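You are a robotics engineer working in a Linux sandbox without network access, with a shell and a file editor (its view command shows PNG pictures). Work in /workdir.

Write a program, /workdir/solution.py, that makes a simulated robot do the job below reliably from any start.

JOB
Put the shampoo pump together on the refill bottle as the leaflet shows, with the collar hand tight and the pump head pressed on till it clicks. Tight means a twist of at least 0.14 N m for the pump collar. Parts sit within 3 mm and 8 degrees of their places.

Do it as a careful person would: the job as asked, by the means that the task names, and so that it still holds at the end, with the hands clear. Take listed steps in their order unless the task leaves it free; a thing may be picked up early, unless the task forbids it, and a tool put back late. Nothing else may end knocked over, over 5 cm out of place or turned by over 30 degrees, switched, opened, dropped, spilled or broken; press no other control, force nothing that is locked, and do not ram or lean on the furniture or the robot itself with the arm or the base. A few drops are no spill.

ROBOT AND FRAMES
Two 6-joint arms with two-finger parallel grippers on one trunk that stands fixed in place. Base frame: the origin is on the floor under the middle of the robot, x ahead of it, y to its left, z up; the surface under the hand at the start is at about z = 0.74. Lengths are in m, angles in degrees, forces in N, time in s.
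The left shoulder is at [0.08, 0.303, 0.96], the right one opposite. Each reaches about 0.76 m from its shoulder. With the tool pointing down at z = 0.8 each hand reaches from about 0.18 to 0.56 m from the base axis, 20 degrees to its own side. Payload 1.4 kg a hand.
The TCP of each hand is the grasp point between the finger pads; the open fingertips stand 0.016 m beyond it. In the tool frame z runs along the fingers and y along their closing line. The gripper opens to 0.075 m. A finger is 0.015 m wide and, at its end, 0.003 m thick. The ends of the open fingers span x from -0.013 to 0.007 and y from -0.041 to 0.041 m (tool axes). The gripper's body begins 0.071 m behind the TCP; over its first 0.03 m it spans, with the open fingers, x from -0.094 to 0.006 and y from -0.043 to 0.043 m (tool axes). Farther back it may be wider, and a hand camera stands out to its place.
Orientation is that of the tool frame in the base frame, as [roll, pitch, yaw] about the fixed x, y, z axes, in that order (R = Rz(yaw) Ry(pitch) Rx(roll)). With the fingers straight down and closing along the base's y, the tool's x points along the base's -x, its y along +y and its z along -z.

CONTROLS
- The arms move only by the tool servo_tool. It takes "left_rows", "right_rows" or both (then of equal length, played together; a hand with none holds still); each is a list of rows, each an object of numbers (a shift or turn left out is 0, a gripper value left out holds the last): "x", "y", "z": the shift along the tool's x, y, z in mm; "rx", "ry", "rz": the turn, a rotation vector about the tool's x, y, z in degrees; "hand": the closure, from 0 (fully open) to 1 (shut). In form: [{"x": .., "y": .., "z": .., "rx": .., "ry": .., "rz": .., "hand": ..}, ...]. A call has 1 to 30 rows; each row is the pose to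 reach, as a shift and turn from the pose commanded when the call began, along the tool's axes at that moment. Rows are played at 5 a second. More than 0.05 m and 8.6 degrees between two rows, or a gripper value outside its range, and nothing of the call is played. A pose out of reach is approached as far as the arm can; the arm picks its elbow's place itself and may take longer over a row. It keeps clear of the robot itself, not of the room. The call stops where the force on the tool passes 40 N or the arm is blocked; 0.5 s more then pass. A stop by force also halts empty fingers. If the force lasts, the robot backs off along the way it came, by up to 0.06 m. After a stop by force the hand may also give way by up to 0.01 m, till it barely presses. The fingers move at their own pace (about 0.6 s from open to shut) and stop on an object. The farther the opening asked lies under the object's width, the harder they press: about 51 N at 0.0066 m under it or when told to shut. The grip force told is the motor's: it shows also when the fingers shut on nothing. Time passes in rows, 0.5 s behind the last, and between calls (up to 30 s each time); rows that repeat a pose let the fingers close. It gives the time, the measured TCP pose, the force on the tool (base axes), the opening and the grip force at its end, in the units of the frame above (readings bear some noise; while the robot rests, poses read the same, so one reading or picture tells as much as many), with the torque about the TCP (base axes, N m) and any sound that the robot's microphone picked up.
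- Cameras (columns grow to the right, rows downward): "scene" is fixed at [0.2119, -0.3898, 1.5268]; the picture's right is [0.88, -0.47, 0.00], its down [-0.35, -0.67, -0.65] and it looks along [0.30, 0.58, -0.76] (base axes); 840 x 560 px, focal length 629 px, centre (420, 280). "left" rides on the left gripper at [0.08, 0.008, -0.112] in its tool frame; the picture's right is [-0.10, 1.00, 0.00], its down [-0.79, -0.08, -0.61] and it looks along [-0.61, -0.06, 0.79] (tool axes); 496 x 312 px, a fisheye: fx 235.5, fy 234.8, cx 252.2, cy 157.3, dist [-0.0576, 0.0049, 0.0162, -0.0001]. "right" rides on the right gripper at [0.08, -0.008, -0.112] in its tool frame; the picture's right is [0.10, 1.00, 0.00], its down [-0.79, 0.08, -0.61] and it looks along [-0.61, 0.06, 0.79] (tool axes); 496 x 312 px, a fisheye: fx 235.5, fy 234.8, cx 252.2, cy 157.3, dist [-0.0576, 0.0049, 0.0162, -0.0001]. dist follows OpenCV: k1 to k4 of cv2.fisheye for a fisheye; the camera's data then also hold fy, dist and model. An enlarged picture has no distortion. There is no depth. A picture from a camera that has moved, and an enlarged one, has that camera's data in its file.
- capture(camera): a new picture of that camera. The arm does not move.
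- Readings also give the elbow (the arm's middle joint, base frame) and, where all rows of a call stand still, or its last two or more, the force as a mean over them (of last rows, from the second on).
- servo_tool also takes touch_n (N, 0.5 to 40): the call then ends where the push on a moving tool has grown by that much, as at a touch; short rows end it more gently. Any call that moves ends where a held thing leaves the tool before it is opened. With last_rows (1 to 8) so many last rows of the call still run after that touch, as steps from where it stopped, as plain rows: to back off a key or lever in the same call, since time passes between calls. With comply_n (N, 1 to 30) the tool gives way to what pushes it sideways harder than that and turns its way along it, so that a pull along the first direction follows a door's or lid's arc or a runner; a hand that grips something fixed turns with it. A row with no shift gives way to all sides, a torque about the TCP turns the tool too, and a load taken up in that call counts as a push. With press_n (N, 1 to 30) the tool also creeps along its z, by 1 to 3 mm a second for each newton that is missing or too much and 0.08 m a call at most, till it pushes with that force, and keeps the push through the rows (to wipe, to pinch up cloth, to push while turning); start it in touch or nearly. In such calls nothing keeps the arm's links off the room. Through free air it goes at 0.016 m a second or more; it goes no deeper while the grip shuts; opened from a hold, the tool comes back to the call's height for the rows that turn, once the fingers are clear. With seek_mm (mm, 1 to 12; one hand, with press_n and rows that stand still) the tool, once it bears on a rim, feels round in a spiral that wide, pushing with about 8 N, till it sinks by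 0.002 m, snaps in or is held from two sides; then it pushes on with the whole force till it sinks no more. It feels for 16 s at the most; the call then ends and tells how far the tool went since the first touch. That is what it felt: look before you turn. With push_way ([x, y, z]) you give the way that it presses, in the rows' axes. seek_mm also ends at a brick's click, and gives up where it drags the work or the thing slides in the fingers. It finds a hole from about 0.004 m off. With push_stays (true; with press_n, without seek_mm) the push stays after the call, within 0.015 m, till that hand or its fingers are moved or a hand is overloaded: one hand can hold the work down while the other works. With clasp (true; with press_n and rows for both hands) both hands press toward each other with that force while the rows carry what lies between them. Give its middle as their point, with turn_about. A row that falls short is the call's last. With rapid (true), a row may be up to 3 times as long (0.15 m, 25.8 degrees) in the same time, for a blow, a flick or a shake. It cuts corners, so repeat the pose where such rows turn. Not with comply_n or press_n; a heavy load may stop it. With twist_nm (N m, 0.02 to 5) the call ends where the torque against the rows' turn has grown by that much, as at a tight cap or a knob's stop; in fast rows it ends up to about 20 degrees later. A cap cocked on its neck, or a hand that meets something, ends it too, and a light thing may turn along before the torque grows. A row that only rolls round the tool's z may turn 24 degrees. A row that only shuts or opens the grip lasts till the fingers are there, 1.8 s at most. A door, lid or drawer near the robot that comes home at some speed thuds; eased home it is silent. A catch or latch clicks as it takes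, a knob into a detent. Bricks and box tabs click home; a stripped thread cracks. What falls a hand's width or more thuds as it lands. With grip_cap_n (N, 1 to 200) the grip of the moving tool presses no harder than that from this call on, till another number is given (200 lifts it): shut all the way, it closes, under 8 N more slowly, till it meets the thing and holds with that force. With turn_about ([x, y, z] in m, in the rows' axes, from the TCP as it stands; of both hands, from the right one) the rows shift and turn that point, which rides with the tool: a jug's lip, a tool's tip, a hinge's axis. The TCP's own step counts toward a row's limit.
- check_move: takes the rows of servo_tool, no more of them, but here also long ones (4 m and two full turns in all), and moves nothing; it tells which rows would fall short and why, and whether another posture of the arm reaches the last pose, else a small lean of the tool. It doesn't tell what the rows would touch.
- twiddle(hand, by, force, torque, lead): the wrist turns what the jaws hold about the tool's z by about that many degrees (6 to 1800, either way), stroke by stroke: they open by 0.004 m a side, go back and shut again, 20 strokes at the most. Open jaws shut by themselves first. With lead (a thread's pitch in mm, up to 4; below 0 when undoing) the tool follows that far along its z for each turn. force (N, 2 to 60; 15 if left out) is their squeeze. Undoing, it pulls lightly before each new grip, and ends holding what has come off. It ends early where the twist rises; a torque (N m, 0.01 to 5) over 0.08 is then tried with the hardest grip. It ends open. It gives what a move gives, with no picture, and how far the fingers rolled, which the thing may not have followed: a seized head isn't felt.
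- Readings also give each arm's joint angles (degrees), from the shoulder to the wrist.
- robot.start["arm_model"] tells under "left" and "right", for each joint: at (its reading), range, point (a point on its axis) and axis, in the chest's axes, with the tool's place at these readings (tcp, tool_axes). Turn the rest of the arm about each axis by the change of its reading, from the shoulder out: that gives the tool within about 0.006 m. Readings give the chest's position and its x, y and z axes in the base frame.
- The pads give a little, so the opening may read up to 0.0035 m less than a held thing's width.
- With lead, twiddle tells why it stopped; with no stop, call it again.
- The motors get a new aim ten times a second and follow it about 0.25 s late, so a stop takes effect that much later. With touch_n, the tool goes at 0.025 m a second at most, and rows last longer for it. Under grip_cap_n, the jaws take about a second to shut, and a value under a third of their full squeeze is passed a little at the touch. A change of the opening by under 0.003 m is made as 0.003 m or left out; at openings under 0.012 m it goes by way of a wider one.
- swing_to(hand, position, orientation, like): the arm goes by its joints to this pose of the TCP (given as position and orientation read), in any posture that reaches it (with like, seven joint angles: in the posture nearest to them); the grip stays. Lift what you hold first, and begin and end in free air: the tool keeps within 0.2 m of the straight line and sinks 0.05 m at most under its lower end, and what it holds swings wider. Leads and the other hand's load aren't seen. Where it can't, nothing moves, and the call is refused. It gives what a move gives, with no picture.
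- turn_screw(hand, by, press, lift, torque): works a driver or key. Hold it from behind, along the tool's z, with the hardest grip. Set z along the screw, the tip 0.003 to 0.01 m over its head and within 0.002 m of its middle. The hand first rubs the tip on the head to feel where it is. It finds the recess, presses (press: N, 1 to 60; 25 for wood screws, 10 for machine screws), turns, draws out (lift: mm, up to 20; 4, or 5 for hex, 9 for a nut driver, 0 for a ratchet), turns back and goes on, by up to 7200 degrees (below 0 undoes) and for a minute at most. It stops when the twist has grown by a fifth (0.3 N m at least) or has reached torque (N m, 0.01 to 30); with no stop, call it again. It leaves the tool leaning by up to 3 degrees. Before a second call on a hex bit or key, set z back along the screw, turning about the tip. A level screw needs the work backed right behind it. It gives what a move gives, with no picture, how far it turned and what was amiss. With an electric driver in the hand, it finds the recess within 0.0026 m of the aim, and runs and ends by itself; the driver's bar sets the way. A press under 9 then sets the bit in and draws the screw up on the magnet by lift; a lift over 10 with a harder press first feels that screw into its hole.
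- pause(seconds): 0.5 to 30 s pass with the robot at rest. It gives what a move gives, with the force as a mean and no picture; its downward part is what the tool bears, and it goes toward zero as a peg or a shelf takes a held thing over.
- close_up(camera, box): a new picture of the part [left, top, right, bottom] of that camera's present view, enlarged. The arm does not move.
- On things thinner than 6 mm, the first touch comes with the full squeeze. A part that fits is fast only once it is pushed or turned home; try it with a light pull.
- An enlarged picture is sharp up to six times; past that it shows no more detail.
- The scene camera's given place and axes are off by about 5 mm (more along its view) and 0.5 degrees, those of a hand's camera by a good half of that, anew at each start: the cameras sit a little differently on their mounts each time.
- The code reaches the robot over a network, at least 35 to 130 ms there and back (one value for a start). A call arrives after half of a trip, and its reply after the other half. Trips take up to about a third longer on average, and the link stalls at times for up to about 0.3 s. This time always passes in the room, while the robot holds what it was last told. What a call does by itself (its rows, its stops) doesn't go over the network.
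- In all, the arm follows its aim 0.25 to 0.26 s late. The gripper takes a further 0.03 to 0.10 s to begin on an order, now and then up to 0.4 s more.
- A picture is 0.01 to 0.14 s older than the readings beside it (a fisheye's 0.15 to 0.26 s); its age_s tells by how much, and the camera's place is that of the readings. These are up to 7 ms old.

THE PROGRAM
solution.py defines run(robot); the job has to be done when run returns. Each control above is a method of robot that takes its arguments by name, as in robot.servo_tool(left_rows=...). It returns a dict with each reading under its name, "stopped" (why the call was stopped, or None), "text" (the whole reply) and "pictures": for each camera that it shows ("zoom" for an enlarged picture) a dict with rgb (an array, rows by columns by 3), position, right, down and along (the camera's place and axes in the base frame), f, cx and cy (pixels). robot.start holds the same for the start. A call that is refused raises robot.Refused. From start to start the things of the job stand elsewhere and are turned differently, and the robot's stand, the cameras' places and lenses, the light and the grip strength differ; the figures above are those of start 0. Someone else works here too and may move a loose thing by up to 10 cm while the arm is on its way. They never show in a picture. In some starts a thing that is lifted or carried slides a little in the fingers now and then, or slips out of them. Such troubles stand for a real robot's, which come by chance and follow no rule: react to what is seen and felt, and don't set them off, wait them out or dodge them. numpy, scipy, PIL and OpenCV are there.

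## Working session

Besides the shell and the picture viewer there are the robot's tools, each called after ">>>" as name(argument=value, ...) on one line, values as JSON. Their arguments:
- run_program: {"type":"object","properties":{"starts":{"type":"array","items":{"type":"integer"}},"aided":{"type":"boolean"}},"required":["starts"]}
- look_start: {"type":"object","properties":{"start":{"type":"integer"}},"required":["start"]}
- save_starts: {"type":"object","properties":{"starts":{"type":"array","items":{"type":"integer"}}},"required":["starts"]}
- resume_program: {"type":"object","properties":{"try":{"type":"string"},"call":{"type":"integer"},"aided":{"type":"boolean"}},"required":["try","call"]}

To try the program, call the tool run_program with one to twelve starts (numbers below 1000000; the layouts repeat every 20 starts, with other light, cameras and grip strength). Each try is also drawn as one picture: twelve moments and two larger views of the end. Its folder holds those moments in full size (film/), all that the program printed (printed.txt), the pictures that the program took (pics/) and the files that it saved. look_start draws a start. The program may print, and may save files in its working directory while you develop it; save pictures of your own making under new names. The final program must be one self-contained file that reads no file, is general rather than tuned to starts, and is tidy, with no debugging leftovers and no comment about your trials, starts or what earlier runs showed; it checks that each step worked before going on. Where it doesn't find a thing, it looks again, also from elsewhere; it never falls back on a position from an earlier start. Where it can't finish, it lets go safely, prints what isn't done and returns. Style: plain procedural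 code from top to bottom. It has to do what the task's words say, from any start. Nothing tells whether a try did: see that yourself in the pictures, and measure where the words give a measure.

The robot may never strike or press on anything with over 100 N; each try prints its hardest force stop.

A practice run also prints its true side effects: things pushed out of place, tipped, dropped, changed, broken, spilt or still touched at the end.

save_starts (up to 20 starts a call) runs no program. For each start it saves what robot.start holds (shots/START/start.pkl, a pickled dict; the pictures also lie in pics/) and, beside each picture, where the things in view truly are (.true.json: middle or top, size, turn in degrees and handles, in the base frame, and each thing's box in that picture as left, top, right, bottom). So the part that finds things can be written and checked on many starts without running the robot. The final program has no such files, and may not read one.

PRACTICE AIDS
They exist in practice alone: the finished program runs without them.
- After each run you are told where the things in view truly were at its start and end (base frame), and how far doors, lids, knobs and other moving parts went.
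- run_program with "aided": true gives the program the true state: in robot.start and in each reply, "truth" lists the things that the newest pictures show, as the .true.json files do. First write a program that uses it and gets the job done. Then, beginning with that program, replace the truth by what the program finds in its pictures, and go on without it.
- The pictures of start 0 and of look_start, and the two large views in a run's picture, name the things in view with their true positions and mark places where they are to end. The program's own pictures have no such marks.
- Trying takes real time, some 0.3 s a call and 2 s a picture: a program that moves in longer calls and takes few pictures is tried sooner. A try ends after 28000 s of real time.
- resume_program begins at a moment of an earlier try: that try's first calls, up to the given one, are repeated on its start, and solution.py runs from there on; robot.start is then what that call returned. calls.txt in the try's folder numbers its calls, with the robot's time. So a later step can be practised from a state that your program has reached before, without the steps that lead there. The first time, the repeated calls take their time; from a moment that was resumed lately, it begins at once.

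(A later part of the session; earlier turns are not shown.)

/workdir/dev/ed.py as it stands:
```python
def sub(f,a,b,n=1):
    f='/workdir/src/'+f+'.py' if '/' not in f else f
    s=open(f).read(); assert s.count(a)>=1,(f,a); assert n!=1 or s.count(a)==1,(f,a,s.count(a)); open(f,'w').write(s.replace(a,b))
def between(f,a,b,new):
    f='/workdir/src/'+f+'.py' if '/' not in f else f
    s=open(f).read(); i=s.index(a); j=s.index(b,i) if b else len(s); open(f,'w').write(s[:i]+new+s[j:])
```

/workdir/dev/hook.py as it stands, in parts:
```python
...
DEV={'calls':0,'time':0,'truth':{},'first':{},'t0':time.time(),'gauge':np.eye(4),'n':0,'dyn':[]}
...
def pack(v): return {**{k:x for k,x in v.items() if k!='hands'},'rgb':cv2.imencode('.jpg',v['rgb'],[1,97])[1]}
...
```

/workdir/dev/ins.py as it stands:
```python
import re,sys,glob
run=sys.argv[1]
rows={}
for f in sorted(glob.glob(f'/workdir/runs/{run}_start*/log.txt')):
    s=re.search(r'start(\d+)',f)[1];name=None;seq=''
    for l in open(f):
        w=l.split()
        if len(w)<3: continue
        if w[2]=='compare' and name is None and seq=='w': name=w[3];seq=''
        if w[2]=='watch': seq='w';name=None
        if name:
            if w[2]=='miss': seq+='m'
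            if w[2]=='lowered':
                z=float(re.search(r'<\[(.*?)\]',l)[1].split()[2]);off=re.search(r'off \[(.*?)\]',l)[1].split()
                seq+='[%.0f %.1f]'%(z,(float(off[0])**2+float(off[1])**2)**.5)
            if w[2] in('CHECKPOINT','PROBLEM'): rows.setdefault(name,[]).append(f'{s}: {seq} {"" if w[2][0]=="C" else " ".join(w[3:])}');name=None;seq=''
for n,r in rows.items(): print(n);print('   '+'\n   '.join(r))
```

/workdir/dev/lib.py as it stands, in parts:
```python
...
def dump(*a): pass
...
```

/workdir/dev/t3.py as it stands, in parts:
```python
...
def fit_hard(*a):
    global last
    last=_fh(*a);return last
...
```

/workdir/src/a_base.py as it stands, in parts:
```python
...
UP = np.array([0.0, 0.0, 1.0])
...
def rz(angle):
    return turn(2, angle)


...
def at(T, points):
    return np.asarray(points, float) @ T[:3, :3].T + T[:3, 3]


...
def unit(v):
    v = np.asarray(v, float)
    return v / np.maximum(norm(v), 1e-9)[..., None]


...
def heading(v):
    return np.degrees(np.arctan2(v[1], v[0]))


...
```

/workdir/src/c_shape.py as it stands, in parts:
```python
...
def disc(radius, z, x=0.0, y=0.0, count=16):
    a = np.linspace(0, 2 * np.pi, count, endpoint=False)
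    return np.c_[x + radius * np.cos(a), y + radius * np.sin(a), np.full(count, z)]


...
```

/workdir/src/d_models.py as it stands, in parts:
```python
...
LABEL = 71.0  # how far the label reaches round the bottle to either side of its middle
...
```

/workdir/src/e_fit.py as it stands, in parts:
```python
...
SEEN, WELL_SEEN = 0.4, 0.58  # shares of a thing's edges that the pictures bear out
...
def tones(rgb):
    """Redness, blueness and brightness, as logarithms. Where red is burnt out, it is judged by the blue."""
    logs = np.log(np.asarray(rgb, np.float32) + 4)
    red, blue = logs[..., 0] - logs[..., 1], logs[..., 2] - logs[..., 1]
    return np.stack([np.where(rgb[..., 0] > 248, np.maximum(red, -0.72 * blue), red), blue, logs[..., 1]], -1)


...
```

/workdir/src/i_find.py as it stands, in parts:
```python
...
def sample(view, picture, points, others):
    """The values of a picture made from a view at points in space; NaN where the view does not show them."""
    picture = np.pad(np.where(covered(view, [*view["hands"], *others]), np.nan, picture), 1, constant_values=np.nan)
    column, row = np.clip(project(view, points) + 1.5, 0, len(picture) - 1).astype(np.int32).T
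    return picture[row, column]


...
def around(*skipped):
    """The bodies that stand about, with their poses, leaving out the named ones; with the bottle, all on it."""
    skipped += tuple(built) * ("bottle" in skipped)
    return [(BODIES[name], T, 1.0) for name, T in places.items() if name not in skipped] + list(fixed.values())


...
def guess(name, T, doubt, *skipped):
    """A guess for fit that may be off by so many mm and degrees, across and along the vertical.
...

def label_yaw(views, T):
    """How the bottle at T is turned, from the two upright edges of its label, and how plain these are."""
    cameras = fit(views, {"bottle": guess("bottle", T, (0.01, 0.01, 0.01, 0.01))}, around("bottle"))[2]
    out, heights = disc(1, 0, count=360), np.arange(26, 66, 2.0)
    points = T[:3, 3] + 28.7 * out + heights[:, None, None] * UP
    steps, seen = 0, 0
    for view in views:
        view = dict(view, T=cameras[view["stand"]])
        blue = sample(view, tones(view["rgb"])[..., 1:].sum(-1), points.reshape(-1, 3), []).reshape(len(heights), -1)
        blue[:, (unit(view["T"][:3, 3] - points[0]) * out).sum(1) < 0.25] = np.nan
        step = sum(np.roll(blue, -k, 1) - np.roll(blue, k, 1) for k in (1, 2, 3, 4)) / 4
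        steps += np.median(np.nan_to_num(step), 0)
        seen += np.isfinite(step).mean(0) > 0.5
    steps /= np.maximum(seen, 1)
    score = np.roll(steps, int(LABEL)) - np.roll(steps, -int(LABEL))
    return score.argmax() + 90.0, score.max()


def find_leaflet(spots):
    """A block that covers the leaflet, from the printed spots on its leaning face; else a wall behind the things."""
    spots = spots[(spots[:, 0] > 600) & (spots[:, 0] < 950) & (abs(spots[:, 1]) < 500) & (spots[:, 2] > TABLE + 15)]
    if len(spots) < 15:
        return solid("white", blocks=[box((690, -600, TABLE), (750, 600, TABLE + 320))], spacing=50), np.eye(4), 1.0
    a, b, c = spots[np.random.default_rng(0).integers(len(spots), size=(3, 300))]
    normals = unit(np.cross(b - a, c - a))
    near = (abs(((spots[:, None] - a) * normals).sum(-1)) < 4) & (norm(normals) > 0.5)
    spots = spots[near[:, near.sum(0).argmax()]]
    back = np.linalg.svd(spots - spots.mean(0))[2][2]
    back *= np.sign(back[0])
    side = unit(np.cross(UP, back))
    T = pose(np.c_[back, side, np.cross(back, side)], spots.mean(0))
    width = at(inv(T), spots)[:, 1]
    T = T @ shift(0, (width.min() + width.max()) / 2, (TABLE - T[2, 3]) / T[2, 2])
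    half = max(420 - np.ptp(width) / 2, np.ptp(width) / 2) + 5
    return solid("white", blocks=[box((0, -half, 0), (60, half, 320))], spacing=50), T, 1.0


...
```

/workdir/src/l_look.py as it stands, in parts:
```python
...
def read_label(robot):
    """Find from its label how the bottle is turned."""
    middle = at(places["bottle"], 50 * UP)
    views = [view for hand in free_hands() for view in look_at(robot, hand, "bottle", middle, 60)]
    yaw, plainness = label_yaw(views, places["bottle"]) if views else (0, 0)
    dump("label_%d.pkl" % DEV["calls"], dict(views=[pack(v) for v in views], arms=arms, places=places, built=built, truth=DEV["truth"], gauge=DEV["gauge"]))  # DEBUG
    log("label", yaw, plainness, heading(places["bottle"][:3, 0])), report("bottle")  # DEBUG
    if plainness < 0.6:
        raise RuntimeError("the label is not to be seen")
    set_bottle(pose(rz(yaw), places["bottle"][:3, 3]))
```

```bash
cd /workdir; PYTHONPATH=dev python3 - <<'E'
from ed import *
between('i_find','def label_yaw(views, T):','def find_leaflet','''def label_yaw(views, T):
    """How the bottle near T is turned, from the two upright edges of its label, and how plain these are."""
    out, heights = disc(1, 0, count=360), np.arange(26, 66, 2.0)
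    guesses, steps, seen = {"bottle": guess("bottle", T, (4, 3, 0.3, 0.01))}, 0, 0
    for view in views:
        poses, support, _ = fit_hard([dict(view, doubt=view["doubt"] / 5)], guesses, around("bottle"), ["bottle"])
        points = at(poses["bottle"] @ rz(-heading(T[:3, 0])), 28.7 * out + heights[:, None, None] * UP)
        blue = sample(view, tones(view["rgb"])[..., 1:].sum(-1), points.reshape(-1, 3), []).reshape(len(heights), -1)
        step = sum(np.roll(blue, -k, 1) - np.roll(blue, k, 1) for k in (1, 2, 3, 4)) / 4
        facing = (unit(view["T"][:3, 3] - points[0]) * out).sum(1)
        weight = facing ** 2 * (facing > 0.25) * (np.isfinite(step).mean(0) > 0.5) * (support["bottle"] > SEEN)
        steps += weight * np.median(np.nan_to_num(step), 0)
        seen += weight
    steps /= np.maximum(seen, 0.2)
    score = np.roll(steps, int(LABEL)) - np.roll(steps, -int(LABEL))
    return score.argmax() + 90.0, score.max()


''')
sub('l_look','plainness < 0.6','plainness < 0.8')
sub('l_look','''    dump("label_%d.pkl" % DEV["calls"], dict(views=[pack(v) for v in views], arms=arms, places=places, built=built, truth=DEV["truth"], gauge=DEV["gauge"]))  # DEBUG
''','')
E
python3 dev/lb2.py | grep old; grep -B3 -A25 "PROBLEM" runs/018_start64/log.txt | cut -c1-200 | head -60
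```

```text
_start60/label_143 old 0.5 1.94 new 0.5 1.94 0.6s
_start60/label_158 old 0.5 2.02 new 0.5 2.02 0.6s
_start61/label_111 old -0.3 2.05 new -0.3 2.05 1.0s
_start61/label_126 old 0.7 2.09 new 0.7 2.08 0.9s
_start63/label_110 old 0.5 1.95 new 0.5 2.02 0.7s
_start63/label_124 old 0.5 1.56 new 0.5 1.57 0.7s
_start68/label_110 old -1.2 1.85 new -1.2 1.84 0.7s
_start68/label_125 old -1.2 1.97 new -0.2 2.00 0.7s
_start70/label_144 old 0.7 1.83 new 0.7 1.91 0.8s
_start70/label_158 old 0.7 1.97 new 0.7 2.07 0.7s
_start73/label_111 old 0.5 2.40 new 0.5 2.40 0.7s
_start73/label_126 old 0.5 2.18 new 0.5 2.17 0.7s
_start75/label_109 old 0.0 2.22 new 0.0 2.22 0.7s
_start75/label_123 old 0.0 2.33 new 0.0 2.33 0.7s
_start76/label_109 old 0.7 1.97 new 0.7 1.97 0.7s
_start76/label_124 old 0.7 1.89 new 0.7 1.89 0.7s
_start77/label_109 old 0.5 1.93 new 0.5 1.93 0.7s
_start77/label_123 old 0.5 1.90 new 0.5 1.90 0.7s
_start86/label_109 old 0.1 1.64 new 0.1 1.64 0.7s
_start86/label_124 old 0.1 1.22 new 0.1 1.22 0.6s
277 480s CHECKPOINT put_on_the_piston
279 488s grasp collar 18.00 [right, <[-0.9  3.2 28.2] z[ 0.09 -0.33 -0.94] y105>, 45.80, 61.80] None []
282 494s refit collar 0.00 [-0.01  0.01 -0.   -0.   -0.01 -0.  ]
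282 494s PROBLEM the collar is not where it was
292 512s   candidate bottle <[380.2   0.7 737. ] z[0. 0. 1.] y86> 0.20 <[378.8   0.  740.5] z[-0.    0.01  1.  ] y86> 0.79
292 512s found bottle <[378.8   0.  740.5] z[-0.    0.01  1.  ] y86> 0.79
292 512s    TRUTH bottle [383.  -2. 801.] tilt 0 yaw -95.00 z [  0. 122.] age 0 err [-1.63 -1.09  0.51] tilt 0.00 
299 527s   candidate collar <[ 429.3 -163.7  737. ] z[0. 0. 1.] y125> 0.05 <[ 429.1 -164.5  736.9] z[-0.01 -0.05  1.  ] y125> 0.02
299 527s   candidate collar <[ 491.7 -161.3  753.1] z[ 0.12 -0.15  0.98] y44> 0.05 <[ 495.6 -162.3  751.2] z[ 0.01 -0.22  0.98] y43> 0.09
299 527s   candidate collar <[ 428.3 -249.4  771.9] z[ 0.03  1.   -0.03] y-2> 0.06 <[ 426.2 -246.7  773.3] z[ 0.14  0.98 -0.1 ] y-9> 0.01
299 527s   candidate collar <[ 490.3 -140.8  767.8] z[ 0.14 -0.98  0.11] y12> 0.06 <[ 488.1 -142.   761. ] z[ 0.27 -0.87  0.42] y31> 0.08
299 527s   candidate collar <[ 428.2 -227.4  772.5] z[ 0.  0. -1.] y-130> 0.06 <[ 427.3 -229.1  772.3] z[ 0.01  0.03 -1.  ] y-130> 0.01
299 527s   candidate collar <[ 491.7 -163.2  772.5] z[-0.  0. -1.] y104> 0.06 <[ 488.5 -156.7  774.8] z[ 0.08 -0.14 -0.99] y104> 0.12
299 527s found collar <[ 488.5 -156.7  774.8] z[ 0.08 -0.14 -0.99] y104> 0.12
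305 539s   candidate collar <[ 376.3 -216.7  737. ] z[0. 0. 1.] y102> 0.35 <[ 376.  -217.9  740.3] z[-0. -0.  1.] y102> 0.86
305 539s   candidate collar <[ 362.2 -230.8  759.9] z[ 0.76  0.65 -0.  ] y-49> 0.35 <[ 362.  -230.9  759.7] z[0.77 0.64 0.01] y-51> 0.39
305 539s   candidate collar <[ 390.7 -205.6  760. ] z[-0.79 -0.61 -0.  ] y-53> 0.35 <[ 389.1 -207.1  757.4] z[-0.79 -0.61  0.03] y-50> 0.38
305 539s   candidate collar <[ 376.3 -216.6  772.5] z[-0. -0. -1.] y83> 0.37 <[ 375.7 -218.   774.1] z[ 0. -0. -1.] y83> 0.54
305 539s found collar <[ 376.  -217.9  740.3] z[-0. -0.  1.] y102> 0.86
311 553s   candidate collar <[ 374.5 -216.8  737. ] z[0. 0. 1.] y90> 0.37 <[ 375.4 -218.6  739.8] z[0. 0. 1.] y90> 0.76
311 553s   candidate collar <[ 390.2 -208.1  760.5] z[-0.84 -0.54 -0.02] y-59> 0.36 <[ 390.2 -208.5  757.5] z[-0.89 -0.45 -0.02] y-64> 0.30
311 553s   candidate collar <[ 358.6 -225.8  760. ] z[ 0.9   0.45 -0.  ] y116> 0.35 <[ 359.5 -224.3  756.8] z[0.87 0.48 0.02] y119> 0.26
311 553s   candidate collar <[ 375.7 -218.3  772.5] z[ 0. -0. -1.] y-8> 0.38 <[ 375.7 -219.2  773. ] z[-0.03  0.04 -1.  ] y-8> 0.35
311 553s found collar <[ 375.4 -218.6  739.8] z[0. 0. 1.] y90> 0.76
311 553s    TRUTH collar [ 378. -222.  758.] tilt 0 yaw 155.00 z [ 0. 35.] age 0 err [-1.07  0.33 -0.44] tilt 0.09 
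312 562s grasp collar 18.00 [right, <[ 1.7 -2.9 28.2] z[-0.17  0.3  -0.94] y-60>, 45.80, 61.80] None []
315 568s refit collar 0.75 [ 1.71  0.79  0.38 -0.11 -0.28  0.  ]
317 570s refit collar 0.78 [0.16 0.43 0.04 0.22 0.01 0.  ]
318 572s at grasp [-0.24 -1.08 -0.23 -0.23 -0.14 -0.05]
```

```bash
cd /workdir; grep -hE "stroke|TRUTH collar" runs/018_start{64,72,85}/log.txt | cut -c1-190 | awk '/stroke/{f=1} f' | head -90; python3 dev/ins.py 018 | tail -40
```

```text
372 662s stroke None [-0.07, 0.04, 0.05] [3.10, 2.40, 3.70] -69.53
372 662s    TRUTH collar [384.  -3. 875.] tilt 0 yaw 146.00 z [117. 152.] age 0 err [-0.64  2.25  0.32] tilt 0.08 
377 672s stroke None [-0.08, 0.07, 0.05] [4.00, 2.20, 5.80] -69.84
377 672s    TRUTH collar [384.  -3. 874.] tilt 0 yaw 96.00 z [117. 152.] age 0 err [-0.64  2.25  1.32] tilt 0.08 
382 683s stroke None [-0.04, 0.04, 0.08] [3.30, 1.50, 4.80] -69.84
382 683s    TRUTH collar [384.  -3. 874.] tilt 0 yaw 46.00 z [116. 152.] age 0 err [-0.64  2.25  1.32] tilt 0.08 
387 688s    TRUTH collar [384.  -3. 874.] tilt 0 yaw 46.00 z [116. 152.] age 0 err [-1.16  1.99  0.07] tilt 0.16 
390 695s stroke None [-0.13, 0.08, 0.04] [2.90, 2.50, 4.00] -69.54
390 695s    TRUTH collar [384.  -3. 873.] tilt 0 yaw -3.00 z [116. 151.] age 0 err [-1.16  1.99  1.07] tilt 0.16 
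395 706s stroke None [-0.09, 0.19, 0.09] [2.80, 1.40, 4.20] -69.95
395 706s    TRUTH collar [384.  -3. 873.] tilt 0 yaw -54.00 z [115. 151.] age 0 err [-1.16  1.99  1.07] tilt 0.16 
400 716s stroke None [0.04, 0.09, 0.06] [3.70, 1.10, 4.70] -70.14
400 716s    TRUTH collar [384.  -3. 873.] tilt 0 yaw -105.00 z [115. 151.] age 0 err [-1.16  1.99  1.07] tilt 0.16 
405 721s    TRUTH collar [384.  -3. 873.] tilt 0 yaw -104.00 z [115. 151.] age 0 err [-1.12  2.1   0.19] tilt 0.30 
408 729s stroke None [0.01, 0.03, 0.05] [3.40, 1.50, 3.90] -69.63
408 729s    TRUTH collar [384.  -3. 872.] tilt 0 yaw -154.00 z [114. 150.] age 0 err [-1.12  2.1   1.19] tilt 0.30 
413 739s stroke None [-0.06, 0.08, 0.06] [3.20, 1.80, 4.70] -69.64
413 739s    TRUTH collar [384.  -3. 872.] tilt 0 yaw 156.00 z [114. 150.] age 0 err [-1.12  2.1   1.19] tilt 0.30 
418 749s stroke None [0.02, 0.14, 0.07] [3.50, 0.90, 5.30] -70.14
418 749s    TRUTH collar [384.  -3. 871.] tilt 0 yaw 105.00 z [114. 149.] age 0 err [-1.12  2.1   2.19] tilt 0.30 
423 754s    TRUTH collar [384.  -3. 871.] tilt 0 yaw 105.00 z [114. 149.] age 0 err [-1.05  2.02  0.69] tilt 0.27 
426 762s stroke None [-0.03, -0.01, 0.07] [3.60, 1.60, 5.50] -69.84
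426 762s    TRUTH collar [384.  -3. 871.] tilt 0 yaw 55.00 z [113. 149.] age 0 err [-1.05  2.02  0.69] tilt 0.27 
431 773s stroke None [-0.14, 0.10, 0.08] [3.70, 1.10, 5.20] -69.94
431 773s    TRUTH collar [384.  -3. 871.] tilt 0 yaw 5.00 z [113. 148.] age 0 err [-1.05  2.02  0.69] tilt 0.27 
436 784s stroke None [-0.05, 0.10, 0.11] [3.40, 1.40, 5.30] -69.43
436 784s    TRUTH collar [384.  -3. 870.] tilt 0 yaw -45.00 z [112. 148.] age 0 err [-1.05  2.02  1.69] tilt 0.27 
441 789s    TRUTH collar [384.  -3. 870.] tilt 0 yaw -44.00 z [112. 148.] age 0 err [-1.09  1.85  0.48] tilt 0.21 
444 796s stroke None [-0.10, 0.14, 0.06] [3.60, 1.50, 5.00] -69.85
444 796s    TRUTH collar [384.  -3. 870.] tilt 0 yaw -94.00 z [112. 148.] age 0 err [-1.09  1.85  0.48] tilt 0.21 
449 807s stroke None [0.04, 0.09, 0.05] [3.10, 1.00, 5.00] -69.84
449 807s    TRUTH collar [384.  -3. 869.] tilt 0 yaw -144.00 z [112. 147.] age 0 err [-1.09  1.85  1.48] tilt 0.21 
454 817s stroke None [-0.02, 0.03, 0.07] [2.00, 0.00, 4.10] -69.84
454 817s    TRUTH collar [384.  -3. 869.] tilt 0 yaw 165.00 z [111. 147.] age 0 err [-1.09  1.85  1.48] tilt 0.21 
459 822s    TRUTH collar [384.  -3. 869.] tilt 0 yaw 165.00 z [111. 147.] age 0 err [-0.91  2.01  0.08] tilt 0.24 
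462 830s stroke None [0.05, -0.02, 0.08] [3.20, 0.60, 4.70] -69.53
462 830s    TRUTH collar [384.  -3. 868.] tilt 0 yaw 115.00 z [111. 146.] age 0 err [-0.91  2.01  1.08] tilt 0.24 
467 840s stroke None [-0.07, 0.06, 0.06] [2.80, 2.20, 5.10] -69.64
467 840s    TRUTH collar [384.  -3. 868.] tilt 0 yaw 65.00 z [110. 146.] age 0 err [-0.91  2.01  1.08] tilt 0.24 
472 850s stroke None [0.06, -0.09, 0.10] [0.80, -1.00, 4.50] -69.63
472 850s    TRUTH collar [384.  -3. 868.] tilt 0 yaw 16.00 z [110. 145.] age 0 err [-0.91  2.01  1.08] tilt 0.24 
477 855s    TRUTH collar [384.  -3. 868.] tilt 0 yaw 16.00 z [110. 145.] age 0 err [-0.89  2.11 -0.01] tilt 0.14 
480 863s stroke None [-0.15, 0.14, 0.05] [3.30, 1.50, 4.20] -69.94
480 863s    TRUTH collar [384.  -3. 867.] tilt 0 yaw -35.00 z [109. 145.] age 0 err [-0.89  2.11  0.99] tilt 0.14 
485 873s stroke None [0.03, 0.05, 0.05] [3.30, 2.30, 3.80] -69.74
485 873s    TRUTH collar [384.  -3. 867.] tilt 0 yaw -85.00 z [109. 145.] age 0 err [-0.89  2.11  0.99] tilt 0.14 
490 883s stroke None [0.01, 0.00, 0.06] [3.50, 1.20, 4.20] -69.44
490 883s    TRUTH collar [384.  -3. 866.] tilt 0 yaw -135.00 z [109. 144.] age 0 err [-0.89  2.11  1.99] tilt 0.14 
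495 888s    TRUTH collar [384.  -3. 866.] tilt 0 yaw -135.00 z [109. 144.] age 0 err [-1.11  1.85  0.48] tilt 0.13 
499 897s stroke stopped in row 11 (right hand): the torque grew by [-0.05, 0.06, -0.18] [-1.70, -0.20, 0.00] -65.17
499 897s    TRUTH collar [383.  -4. 866.] tilt 1 yaw -163.00 z [108. 145.] age 0 err [-0.11  2.85  0.48] tilt 0.13 
503 900s    TRUTH collar [383.  -4. 866.] tilt 1 yaw -163.00 z [108. 145.] age 0 err [-1.59  2.14  0.71] tilt 0.47 
507 908s stroke stopped in row 4 (right hand): the torque grew by  [-0.03, 0.10, -0.18] [-2.50, -1.30, 0.40] -29.77
507 908s    TRUTH collar [383.  -3. 866.] tilt 1 yaw -163.00 z [108. 144.] age 0 err [-1.59  1.14  0.71] tilt 0.47 
511 910s    TRUTH collar [383.  -3. 866.] tilt 1 yaw -163.00 z [108. 144.] age 0 err [-1.44  1.62  0.46] tilt 0.54 
296 444s    TRUTH collar [378.  11. 895.] tilt 2 yaw 168.00 z [136. 174.] age 0 
307 461s    TRUTH collar [380.  10. 883.] tilt 1 yaw 168.00 z [125. 161.] age 0 
310 463s    TRUTH collar [380.  10. 875.] tilt 0 yaw 168.00 z [117. 153.] age 0 
315 468s    TRUTH collar [379.  10. 875.] tilt 0 yaw 168.00 z [117. 153.] age 0 err [0.05 0.6  0.77] tilt 0.10 
329 501s    TRUTH collar [379.  10. 875.] tilt 0 yaw 168.00 z [117. 153.] age 0 err [-1.25  2.06 -0.05] tilt 0.34 
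332 510s stroke None [-0.06, -0.02, 0.05] [3.00, 1.70, 4.00] -69.49
332 510s    TRUTH collar [379.  10. 875.] tilt 0 yaw 109.00 z [117. 152.] age 0 err [-1.25  2.06 -0.05] tilt 0.34 
337 520s stroke None [-0.10, 0.16, 0.06] [2.80, 2.00, 4.80] -69.91
337 520s    TRUTH collar [379.  10. 874.] tilt 0 yaw 48.00 z [116. 152.] age 0 err [-1.25  2.06  0.95] tilt 0.34 
342 530s stroke None [-0.05, 0.12, 0.08] [2.60, 1.10, 4.10] -69.88
342 530s    TRUTH collar [379.  10. 874.] tilt 0 yaw -12.00 z [116. 151.] age 0 err [-1.25  2.06  0.95] tilt 0.34 
347 535s    TRUTH collar [379.  10. 874.] tilt 0 yaw -12.00 z [116. 151.] age 0 err [-1.95  2.17 -0.27] tilt 0.44 
350 544s stroke None [-0.09, 0.08, 0.06] [2.90, 2.20, 5.10] -69.59
350 544s    TRUTH collar [379.  10. 873.] tilt 0 yaw -71.00 z [115. 151.] age 0 err [-1.95  2.17  0.73] tilt 0.44 
355 554s stroke None [-0.12, 0.13, 0.07] [3.60, 1.70, 4.80] -69.81
355 554s    TRUTH collar [379.  10. 873.] tilt 0 yaw -132.00 z [115. 150.] age 0 err [-1.95  2.17  0.73] tilt 0.44 
360 564s stroke None [-0.12, 0.14, 0.07] [3.60, 1.90, 5.60] -69.90
360 564s    TRUTH collar [379.  10. 872.] tilt 0 yaw 168.00 z [114. 150.] age 0 err [-1.95  2.17  1.73] tilt 0.44 
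365 569s    TRUTH collar [379.  10. 872.] tilt 0 yaw 168.00 z [114. 150.] age 0 err [-2.13  2.23  0.06] tilt 0.54 
368 576s stroke None [-0.11, 0.11, 0.09] [3.50, 2.00, 4.10] -69.78
368 576s    TRUTH collar [379.  10. 872.] tilt 0 yaw 108.00 z [114. 149.] age 0 err [-2.13  2.23  0.06] tilt 0.54 
373 586s stroke None [-0.06, 0.02, 0.06] [2.60, 2.00, 4.80] -69.80
373 586s    TRUTH collar [379.  10. 871.] tilt 0 yaw 48.00 z [113. 149.] age 0 err [-2.13  2.23  1.06] tilt 0.54 
378 597s stroke None [-0.07, 0.10, 0.07] [3.70, 1.30, 5.30] -69.68
378 597s    TRUTH collar [379.  11. 871.] tilt 0 yaw -11.00 z [113. 148.] age 0 err [-2.13  1.23  1.06] tilt 0.54 
383 602s    TRUTH collar [379.  11. 871.] tilt 0 yaw -12.00 z [113. 148.] age 0 err [-2.04  1.04 -0.35] tilt 0.50 
386 609s stroke None [-0.14, 0.20, 0.03] [4.00, 2.20, 4.70] -70.20
386 609s    TRUTH collar [379.  11. 870.] tilt 0 yaw -72.00 z [112. 148.] age 0 err [-2.04  1.04  0.65] tilt 0.50 
391 620s stroke None [0.06, -0.13, 0.03] [2.50, 1.20, 4.10] -69.29
391 620s    TRUTH collar [379.  11. 870.] tilt 0 yaw -131.00 z [112. 147.] age 0 err [-2.04  1.04  0.65] tilt 0.50 
396 630s stroke None [-0.07, 0.01, 0.07] [2.30, 2.20, 4.00] -69.51
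396 630s    TRUTH collar [379.  11. 869.] tilt 0 yaw 170.00 z [111. 147.] age 0 err [-2.04  1.04  1.65] tilt 0.50 
401 635s    TRUTH collar [379.  11. 869.] tilt 0 yaw 170.00 z [111. 147.] age 0 err [-2.08  1.53  0.28] tilt 0.33 
404 643s stroke None [0.09, -0.01, 0.07] [2.40, 1.80, 4.20] -69.78
404 643s    TRUTH collar [379.  11. 869.] tilt 0 yaw 110.00 z [111. 146.] age 0 err [-2.08  1.53  0.28] tilt 0.33 
   64: mmmm[131 0.8][125 0.6] 
   68: mm[128 0.9] 
   71: mm[131 0.8][124 0.8] 
   72: mmm[132 0.5][125 0.7] 
   74: mmmmm[133 0.2][125 0.6] 
   75: mm[133 0.7][125 0.4] 
   77: mm[130 0.9][125 0.8] 
   78: mm[131 1.0][125 0.9] 
   80: mmm[132 0.9][125 0.7] 
   85: mmmmm[134 0.3][125 0.4] 
   86: mm[132 0.8][124 1.1] 
   89: mm[132 0.9][125 0.7] 
collar
   64: mmmm[132 1.0]mm[124 1.3][117 0.6] 
   68: mmm[136 0.2]mm[127 0.2][118 0.4] 
   71: mmm[135 0.5]mmmm[123 1.0][117 0.5] 
   72: mmmm[138 1.6]mmm[125 0.7][117 0.2] 
   74: mmm[133 0.6]mmm[123 1.2][116 0.3] 
   75: mmm[138 0.7]mmm[125 1.1][117 0.3] 
   77: mmmm[137 0.4]mmmm[126 1.4][118 0.4] 
   78: mmmmm[135 0.7]mmmm[131 2.7]mmmmmm[125 1.9][118 0.2] 
   80: mmmm[134 0.5]mmmm[126 0.7][117 0.7] 
   85: mmmm[132 0.7]mmm[125 1.2][117 0.5] 
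   86: mmmmm[137 0.7]mmmmmm[125 2.3][117 0.3] 
   89: mmm[136 1.7]mmm[123 1.0][116 0.3] 
head
   64: mmm[174 0.0] 
   68: mmm[173 0.4] 
   71: mmmm[173 0.4] the head does not sit right
   71:  
   72: mmmm[173 0.3] 
   74: mmmm[173 0.1] 
   75: mmmmm[173 0.0] 
   77: mm[173 0.8] 
   78: mmmm[173 0.3] the head does not sit right
   78:  
   80: mmm[173 0.1] 
   85: mmmm[173 0.4] 
   86: mmmm[173 0.1] 
   89: mmm[173 0.1] 
```

```bash
cd /workdir; ls; wc -l src/*; cat build.py; cat src/n_job.py
```

```text
build.py
data
data_bak013
dev
pics
runs
shots
solution.py
src
src_013
src_015
src_016
src_017
src_old1
start0
survey.py
   171 src/a_base.py
   134 src/c_shape.py
    66 src/d_models.py
   194 src/e_fit.py
   237 src/f_robot.py
   122 src/h_calib.py
   255 src/i_find.py
   398 src/j_plan.py
    57 src/k_survey.py
   235 src/l_look.py
   288 src/m_hands.py
   256 src/n_job.py
  2413 total
"""build.py final | build.py [dev/experiment.py]  -> solution.py"""
import glob,sys,re
src=''.join(open(f).read() for f in sorted(glob.glob('/workdir/src/*.py')))
if sys.argv[1:]==['final']:
    src=''.join(l for l in src.splitlines(True) if not l.rstrip().endswith('# DEBUG'))
else:
    src+='\n\n'+open('/workdir/dev/hook.py').read()
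    if sys.argv[1:]: src+='\n\n'+open(sys.argv[1]).read()
    src+='\nrun=hooked(run)\n'
compile(src,'solution.py','exec')
open('/workdir/solution.py','w').write(src)
print(len(src.splitlines()),'lines')


# ---------------------------------------------------------------- the job

TWIST = 0.33  # N m that end a stroke: the 0.14 that the collar needs, and what the joints' friction may feign
PATIENCE = 2800  # s after which no step is begun anew


def set_on(robot, name):
    """Bring a part over the bottle and lower it into its seat, with the other hand's camera watching.

    Returns the hand that has it, or from which it has just slipped.
    """
    if not holder_of(name):
        pick_up(robot, name)
    if arms[holder_of(name)]["passing"]:
        hand_over(robot, name)
    hand = holder_of(name)
    bring(robot, hand, name)
    watch(robot, hand, name)
    sounds.clear()
    try:
        for seat in [OVER_PISTON] * (name == "collar") + [SEATS[name]]:
            insert(robot, hand, name, seat)
    except RuntimeError:
        if gripping(hand):
            raise
    return hand


def leave(robot, hand, name):
    """Let go of a part that is on the bottle, and draw back."""
    release(robot, hand)
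    built.append(name)
    note(robot.pause(seconds=0.5))
    withdraw(robot, hand)


def mount(robot, name):
    """Put a part on the bottle."""
    if name not in built:
        leave(robot, set_on(robot, name), name)
    if not seated(robot, name):
        raise RuntimeError(f"the {name} is not in its place")


def swivel(hand, start, end, force=0.0):
    """Postures that take the jaws round the collar from one azimuth to another."""
    steps = paced(int(abs(end - start) / 5.5) + 1)
    return [pressing(hand, collar_grip(start + (end - start) * t), force) for t in steps]


def stroke(robot, hand, start, end):
    """Turn the collar by one stroke and go back. Returns whether it stopped the jaws or made them slip."""
    jaws(robot, hand, 0, FORCE["collar"])
    arms[hand]["width"] = SPOTS["collar"][0][1]
    check_grip(hand, "collar")
    reply = follow(robot, {hand: swivel(hand, start, end, 4)}, twist_nm=TWIST)
    log("stroke", str(reply["stopped"])[:50], reply[hand + "_wrist_torque"], reply[hand + "_force"], heading(-tool(hand)[:3, 0])), report("collar")  # DEBUG
    if not reply["stopped"]:
        ease(robot, hand)
    jaws(robot, hand, 62)
    follow(robot, {hand: swivel(hand, start - (start - heading(-tool(hand)[:3, 0]) + 20) % 360 + 20, start)})
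    return bool(reply["stopped"]) or reply[hand + "_wrist_torque"][2] < -0.8 * TWIST


def tighten(robot):
    """Hold the bottle with one hand and screw the collar tight with the other."""
    for hand in SIDE:
        park(robot, hand)
    value, grasp, start, end = choose_hold()
    log("hold", value, grasp, start, end)  # DEBUG
    if value < -50:
        raise RuntimeError("the bottle cannot be held")
    holder, hand = grasp.hand, OTHER[grasp.hand]
    reach(robot, "bottle", grasp, (2, 0.7, 0.01, 0.01))
    ease(robot, holder)
    jaws(robot, hand, 62)
    travel(robot, hand, joints_for(hand, raised(collar_grip(start), 40)))
    stops = 0
    for count in range(int(2000 / (start - end)) + 4):
        if stops or count % 3 == 0:
            T = inv(places["bottle"]) @ places["collar"]
            T = inspect(top_views(robot, hand, mouth("piston")), "collar", [T], (1.5, 2, 1, 1))
            report("collar", "bottle")  # DEBUG
            if T is None:
                raise RuntimeError("the collar is not where it was")
            if stops >= 2 and T[2, 3] < TIGHT + min(stops, 4):
                break
            slide(robot, hand, collar_grip(start), 6)
        stops = stops + 1 if stroke(robot, hand, start, end) else 0
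    else:
        raise RuntimeError("the collar does not get tight")
    places["collar"] = places["bottle"] @ shift(z=TIGHT)
    withdraw(robot, hand)
    park(robot, hand)
    release(robot, holder)
    ease(robot, holder)
    withdraw(robot, holder)


def snapped():
    return "snap" in "".join(sounds)


def press(robot, hand):
    """Press the held head down, harder and harder, till it snaps on or the arm can do no more."""
    jaws(robot, hand, 0, 50)
    check_grip(hand, "head")
    T = on_axis(hand, "head", SNAPPED, SEATS["head"].height + 1)
    for force in np.linspace(6, firmness(hand, T), 12):
        reply = follow(robot, {hand: [pressing(hand, raised(T, -min(force / 4, 4.5)), force)] * 2})
        log("press", force, held_height(hand, "head"), reply[hand + "_force"], arms[hand]["opening"], sounds[-1])  # DEBUG
        if snapped() or reply["stopped"]:
            break
    if not reply["stopped"]:
        T = on_axis(hand, "head", SNAPPED, SNAPPED.height if snapped() else SNAPPED.drop)
        follow(robot, {hand: [pressing(hand, T, force * share) for share in (0.6, 0.3, 0.1, 0)]})


def straighten(robot, hand):
    """Turn the held head till it faces the right way and the piston, which leans from the barrel's mouth, is upright.

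    The nozzle may tip it forward, so it is left a hair back.
    """
    for _ in range(3):
        check_grip(hand, "head")
        T = measure(robot, hand, "head", 1)
        pivot, yaw = mouth("barrel") - 3 * UP, heading(T[:3, 0])
        stem = at(places["bottle"] @ T, [0.6, 0, 5]) - pivot
        log("  straighten", stem, yaw, T), report("head", "piston", "bottle")  # DEBUG
        turns = [share * rotvec(tipping(stem, UP)) - yaw * UP for share in (0.8, 0.4, 0)]
        goals = [moved(tool(hand), shift(*pivot), np.r_[0, 0, 0, turn]) for turn in turns]
        goals = [goal for goal in goals if rating(hand, [goal], shell(28), [], 4) > -50]
        if not goals or norm(stem[:2]) < 1.1 and abs(yaw) < 1.8:
            return
        slide(robot, hand, goals[0], 2)


def head_sits(robot):
    """Whether the head has snapped on, stands straight and faces the right way."""
    def good(T):
        return (T is not None and T[2, 3] < SNAPPED.drop and norm(at(T, 12 * UP)[:2]) < 2.3
                and abs(heading(T[:3, 0])) < 4.2)

    home, left_at = shift(z=SNAPPED.height), inv(places["bottle"]) @ places["head"]
    T = check_on(robot, "head", [left_at, *(home @ rz(yaw) for yaw in (0, -14, 14, -30, 30))], good)
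    report("head", "piston", "bottle")  # DEBUG
    if T is None and snapped():
        places["head"] = places["bottle"] @ home
    elif T is None:
        built.remove("head")
        lose("head")
    return good(T) and snapped()


def take_again(robot):
    """Grasp the head where it sits on the piston. Returns the hand that holds it."""
    for hand in SIDE:
        park(robot, hand)
    value, grasp, _ = choose_grasp("head", places["bottle"] @ shift(z=SEATS["head"].height))
    log("again", value, grasp)  # DEBUG
    if value < -50:
        raise RuntimeError("the head cannot be taken")
    take(robot, "head", grasp, (2, 0.7, 2, 2))
    built.remove("head")
    return grasp.hand


def fit_head(robot):
    """Press the head on, facing as the leaflet shows. On the piston it would lift the bottle, so it is left there."""
    read_label(robot)
    if "head" in built and head_sits(robot):
        return
    again, missed = "head" in built, False
    hand = take_again(robot) if again else set_on(robot, "head")
    try:
        if again:
            watch(robot, hand, "head")
        if not snapped():
            press(robot, hand)
        if missed := not snapped() and norm(measure(robot, hand, "head", 1.5)[:2, 3]) > 6:
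            raise RuntimeError("the head has missed the piston")
        straighten(robot, hand)
    finally:
        if not missed:
            leave(robot, hand, "head")
    if not head_sits(robot):
        raise RuntimeError("the head does not sit right")


def clear_hands(robot, empty):
    """Stand a held bottle down, open hands that carry nothing, and draw both arms back. If empty, lay loads down."""
    for hand, arm in arms.items():
        ease(robot, hand)
        for name in arm["holds"]:
            places.pop(name, None)
    for hand in sorted(SIDE, key=lambda hand: (bool(arms[hand]["holds"]), -tool(hand)[2, 3])):
        arm = arms[hand]
        if arm["holds"] and not gripping(hand):
            fallen = next(iter(arm["holds"]))
            release(robot, hand)
            lose(fallen)
        elif "bottle" in arm["holds"]:
            stand_bottle(robot, hand)
        elif arm["shut"] and not arm["holds"]:
            release(robot, hand, 14)
        if abs(arm["q"] - REST).max() > 5:
            withdraw(robot, hand, raised if arm["holds"] else backed)
            park(robot, hand)
    for hand in SIDE:
        if empty and arms[hand]["holds"]:
            put_down(robot, next(iter(arms[hand]["holds"])))


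def attempt(robot, step, *names):
    """Carry out a step. After a mishap, draw back, look afresh and try again, in the end with a new grasp."""
    for turn in range(6):
        try:
            if turn:
                clear_hands(robot, turn >= 3)
                unsure.add("bottle")
                bring_bottle(robot)
            return step(robot, *names)
        except (RuntimeError, robot.Refused) as error:
            problem = str(error)
            log("PROBLEM", problem)  # DEBUG
        if clock["now"] > PATIENCE:
            break
    raise RuntimeError(problem)


def let_go(robot):
    """Leave both hands empty and drawn back."""
    for _ in range(3):
        try:
            return clear_hands(robot, True)
        except (RuntimeError, robot.Refused) as error:
            problem = str(error)
    print(f"The hands could not be cleared: {problem}.")


def run(robot):
    steps = [("move the bottle into reach", bring_bottle),
             *((f"put on the {name}", mount, name) for name in PARTS[:-1]),
             ("tighten the collar", tighten), ("press on the head", fit_head)]
    try:
        survey(robot)
        while steps:
            attempt(robot, *steps[0][1:])
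            checkpoint(steps[0][0].replace(" ", "_"))  # DEBUG
            steps.pop(0)
        print("The pump is assembled.")
    except (RuntimeError, robot.Refused) as problem:
        print(f"Stopped: {problem}. Not done:", "; ".join(step[0] for step in steps))
    let_go(robot)
```

```bash
cd /workdir; for d in runs/018_start*; do echo $d; grep -E "straighten|PROBLEM" $d/log.txt | cut -c1-200 | tail -4; done; tail -25 runs/018_start89/log.txt | cut -c1-220
```

```text
runs/018_start64
282 494s PROBLEM the collar is not where it was
566 1015s   straighten [ 0.54 -0.85 36.22] 0.14 <[  0.2   0.6 167.2] z[ 0. -0.  1.] y0>
runs/018_start68
542 853s   straighten [ 0.52 -0.35 35.06] -0.10 <[ -0.3   0.5 166.1] z[0.01 0.   1.  ] y-0>
runs/018_start71
521 884s   straighten [-2.    0.05 36.12] 0.17 <[ -0.9  -2.  167.1] z[-0.  0.  1.] y0>
524 886s   straighten [-0.43 -0.02 35.9 ] -0.08 <[ -0.7  -0.7 166.9] z[0.01 0.05 1.  ] y-0>
536 923s PROBLEM the head does not sit right
587 1073s   straighten [-0.69  0.16 34.96] 0.56 <[ -0.9  -0.7 166. ] z[0.01 0.01 1.  ] y1>
runs/018_start72
514 831s   straighten [ 1.13 -0.58 34.67] -0.06 <[  0.5   0.7 165.7] z[ 0.   -0.01  1.  ] y-0>
517 833s   straighten [ 0.51 -1.02 33.55] 0.11 <[  0.6   0.1 164.5] z[-0.02 -0.02  1.  ] y0>
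520 835s   straighten [-0.92 -0.62 36.05] -0.07 <[ -0.3  -1.  167. ] z[-0.04 -0.02  1.  ] y-0>
runs/018_start74
534 884s PROBLEM the head is not where it was
607 1025s   straighten [ 0.29 -2.58 33.88] 0.16 <[  2.    0.  164.9] z[-0.    0.01  1.  ] y0>
610 1027s   straighten [ 1.3  -1.29 35.37] 0.07 <[  1.1   1.1 166.3] z[-0.06  0.01  1.  ] y0>
613 1029s   straighten [ 0.32  0.01 33.97] -0.13 <[ -0.1   0.4 164.9] z[-0.09 -0.01  1.  ] y-0>
runs/018_start75
523 822s   straighten [ 0.45 -1.47 33.57] 0.10 <[  0.8  -0.6 164.6] z[-0. -0.  1.] y0>
526 824s   straighten [-0.33  0.17 34.74] 0.01 <[ -0.8  -0.2 165.7] z[-0.03  0.01  1.  ] y0>
runs/018_start77
563 896s   straighten [-0.31 -1.34 33.71] 0.04 <[  0.8   0.1 164.7] z[-0.01 -0.    1.  ] y0>
566 897s   straighten [ 0.42 -0.53 35.93] 0.08 <[ -0.    0.6 166.9] z[-0.04 -0.01  1.  ] y0>
runs/018_start78
557 941s PROBLEM the head does not sit right
602 1127s   straighten [ 0.02 -3.31 33.88] -0.51 <[  2.3   0.1 165. ] z[ 0.09 -0.01  1.  ] y-1>
605 1130s   straighten [ 0.26 -1.33 33.95] 0.18 <[  0.7   0.3 165. ] z[ 0.01 -0.02  1.  ] y0>
608 1132s   straighten [-0.86 -0.04 33.82] 0.06 <[ -0.5  -0.7 164.8] z[-0.02 -0.03  1.  ] y0>
runs/018_start80
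589 912s   straighten [ 0.57  0.12 33.61] -0.02 <[ -0.9   0.6 164.6] z[ 0.01 -0.    1.  ] y-0>
runs/018_start85
547 896s   straighten [ 1.23 -0.63 33.64] -0.35 <[  0.3   1.  164.6] z[-0.  0.  1.] y-0>
550 897s   straighten [ 0.57 -0.72 33.6 ] -0.04 <[  0.4   0.5 164.6] z[-0.02 -0.02  1.  ] y-0>
runs/018_start86
581 863s   straighten [ 1.01 -0.39 33.67] 0.46 <[ -0.5   1.1 164.7] z[-0.01  0.    1.  ] y0>
runs/018_start89
600 863s   straighten [-1.52 -2.37 33.9 ] -0.61 <[  2.1  -0.9 164.9] z[-0.    0.01  1.  ] y-1>
603 865s   straighten [-0.25 -1.82 35.15] 0.18 <[  1.6   0.1 166.1] z[-0.07  0.03  1.  ] y0>
606 867s   straighten [-0.44 -0.78 35.61] -0.42 <[  0.8  -0.4 166.6] z[-0.1   0.03  0.99] y-0>
606 867s    TRUTH piston [398.   0. 892.] tilt 2 yaw 128.00 z [126. 177.] age 0 err [-2.66  2.16 -0.96] tilt 1.08 
606 867s    TRUTH bottle [398.   0. 801.] tilt 0 yaw -104.00 z [  0. 122.] age 0 err [-2.77  2.55  1.04] tilt 0.00 
607 869s    SAID servo_tool stops so far: 1, the hardest at 40 N
608 870s    SAID pause stops so far: 1, the hardest at 40 N
609 872s    SAID servo_tool stops so far: 1, the hardest at 40 N
611 872s compare head {bottle: 0.82, piston: 0.92, head: 0.79} [ 0.2   0.09  0.15 -0.03  0.11 -0.  ] [-0.03  0.42 -0.   -0.1   1.19 -0.  ] [ 0.8   0.3  -1.47  1.52  1.3   0.42] cam [-0.32  2.75  1.95]
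611 872s inspect head 0.79 <[  0.5  -0.1 165. ] z[-0.08  0.06  0.99] y0>
611 872s compare head {bottle: 0.82, piston: 0.95, head: 0.79} [-0.16  0.07 -0.17 -0.01  0.1   0.  ] [-0.06  0.02  0.   -0.03  0.25 -0.  ] [-0.14 -0.42  0.81 -3.66  4.39  0.04] cam [-0.27  2.88  1.88]
611 872s inspect head 0.79 <[  0.6  -0.1 165. ] z[-0.08  0.06  1.  ] y0>
611 872s compare head {bottle: 0.82, piston: 0.95, head: 0.78} [-0.17  0.21 -0.23  0.    0.11  0.  ] [ 0.03  0.19  0.    0.01  0.1  -0.  ] [-0.23 -0.24  0.76 -2.98  5.11 14.08] cam [-0.18  3.03  1.69]
611 872s inspect head 0.78 <[  0.5  -0.2 165. ] z[-0.08  0.06  0.99] y0>
611 872s compare head {bottle: 0.79, piston: 0.71, head: 0.59} [-0.2  -0.08 -0.01 -0.01  0.08  0.  ] [-0.02 -0.12  0.   -0.01 -0.06  0.  ] [-0.15 -0.49  0.96 -3.37  4.14  0.76] cam [-0.16  3.08  1.65]
611 872s inspect head 0.59 <[  0.5  -0.  165. ] z[-0.08  0.05  1.  ] y15>
611 872s compare head {bottle: 0.80, piston: 0.77, head: 0.58} [ 0.06  0.56 -0.71  0.01  0.1   0.  ] [ 0.3  -0.27  0.   -0.06  0.18 -0.  ] [-0.01  0.27  0.28 -2.56  4.81 15.1 ] cam [0.13 3.49 1.  ]
611 872s inspect head 0.58 <[  0.3  -0.2 165. ] z[-0.07  0.06  1.  ] y-15>
611 872s compare head {bottle: 0.76, piston: 0.75, head: 0.57} [-0.38 -0.41  0.46  0.01  0.08  0.  ] [-0.33  0.27  0.   -0.02  0.    0.  ] [-0.31 -0.75  1.43 -3.22  4.03 -1.31] cam [-0.09  3.17  1.44]
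611 872s inspect head 0.57 <[  0.3  -0.  165. ] z[-0.07  0.05  1.  ] y29>
611 872s    TRUTH head [394. -15. 919.] tilt 5 yaw -105.00 z [164. 194.] age 0 err [-1.29  3.21 -0.27] tilt 5.78 
611 872s    TRUTH piston [398.   0. 890.] tilt 0 yaw 129.00 z [125. 175.] age 0 err [-2.05  2.77  0.53] tilt 0.82 
611 872s    TRUTH bottle [398.   0. 801.] tilt 0 yaw -104.00 z [  0. 122.] age 0 err [-2.15  3.07  0.53] tilt 0.00 
611 872s CHECKPOINT press_on_the_head
614 902s    SAID servo_tool stops so far: 1, the hardest at 40 N
615 904s    SAID servo_tool stops so far: 1, the hardest at 40 N
616 908s    SAID servo_tool stops so far: 1, the hardest at 40 N
616 908s real 5453.19 cpu 192.51
```

```bash
cd /workdir; python3 build.py; cd dev; time python3 fake.py 12 2>&1 | tail -30
```

```text
2531 lines
The pump is assembled.
12 sim 576.100000000001 calls 382 pics 113 cpu 25.812340075
real	0m25.903s
user	0m25.743s
sys	0m0.229s
```

```bash
cd /workdir; python3 build.py final; cp -r src src_020; grep -n -i -E "debug|truth|log\(|report\(|checkpoint|open\(|pickle|start [0-9]|run 0|trial" solution.py | head; head -60 solution.py; python3 -m pyflakes solution.py 2>&1 | head
```

```text
2381 lines
385:    logs = np.log(np.asarray(rgb, np.float32) + 4)
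951:    total, count = np.full(len(points), np.log(0.2), np.float32), np.ones(len(points), np.float32)
959:        values = sample(view, np.log(0.08 + cv2.blur(like, (3, 3))), points[live], others)
962:        live = live[(count[live] < 6) | (total[live] > count[live] * np.log(0.12))]
1051:            trial = rested(np.clip(angles + turns, *limits), p + shifts)
1052:            better = trial[2] > score
1053:            angles[better], p[better], score[better] = (values[better] for values in trial)
"""Assemble the shampoo pump on its refill bottle. Lengths are in mm, angles in degrees."""
import collections
import contextlib
import functools
import itertools

import cv2
import numpy as np
from scipy.ndimage import map_coordinates
from scipy.sparse import coo_matrix
from scipy.sparse.csgraph import connected_components
from scipy.spatial import ConvexHull
from scipy.spatial.transform import Rotation

RAD = np.pi / 180
UP = np.array([0.0, 0.0, 1.0])
TABLE = 740.0


# ---------------------------------------------------------------- poses

def rot(vector):
    return Rotation.from_rotvec(np.asarray(vector, float) * RAD).as_matrix()


def rotvec(R):
    return Rotation.from_matrix(R[..., :3, :3]).as_rotvec() / RAD


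def pose(R=np.eye(3), p=(0, 0, 0)):
    T = np.eye(4)
    T[:3, :3], T[:3, 3] = R[:3, :3], p
    return T


def shift(x=0.0, y=0.0, z=0.0):
    return pose(p=(x, y, z))


def turn(axis, angle):
    i, j = (axis + 1) % 3, (axis + 2) % 3
    T = np.eye(4)
    T[i, i] = T[j, j] = np.cos(angle * RAD)
    T[j, i] = np.sin(angle * RAD)
    T[i, j] = -T[j, i]
    return T


def rx(angle):
    return turn(0, angle)


def ry(angle):
    return turn(1, angle)


def rz(angle):
    return turn(2, angle)


python3.13: No module named pyflakes
```

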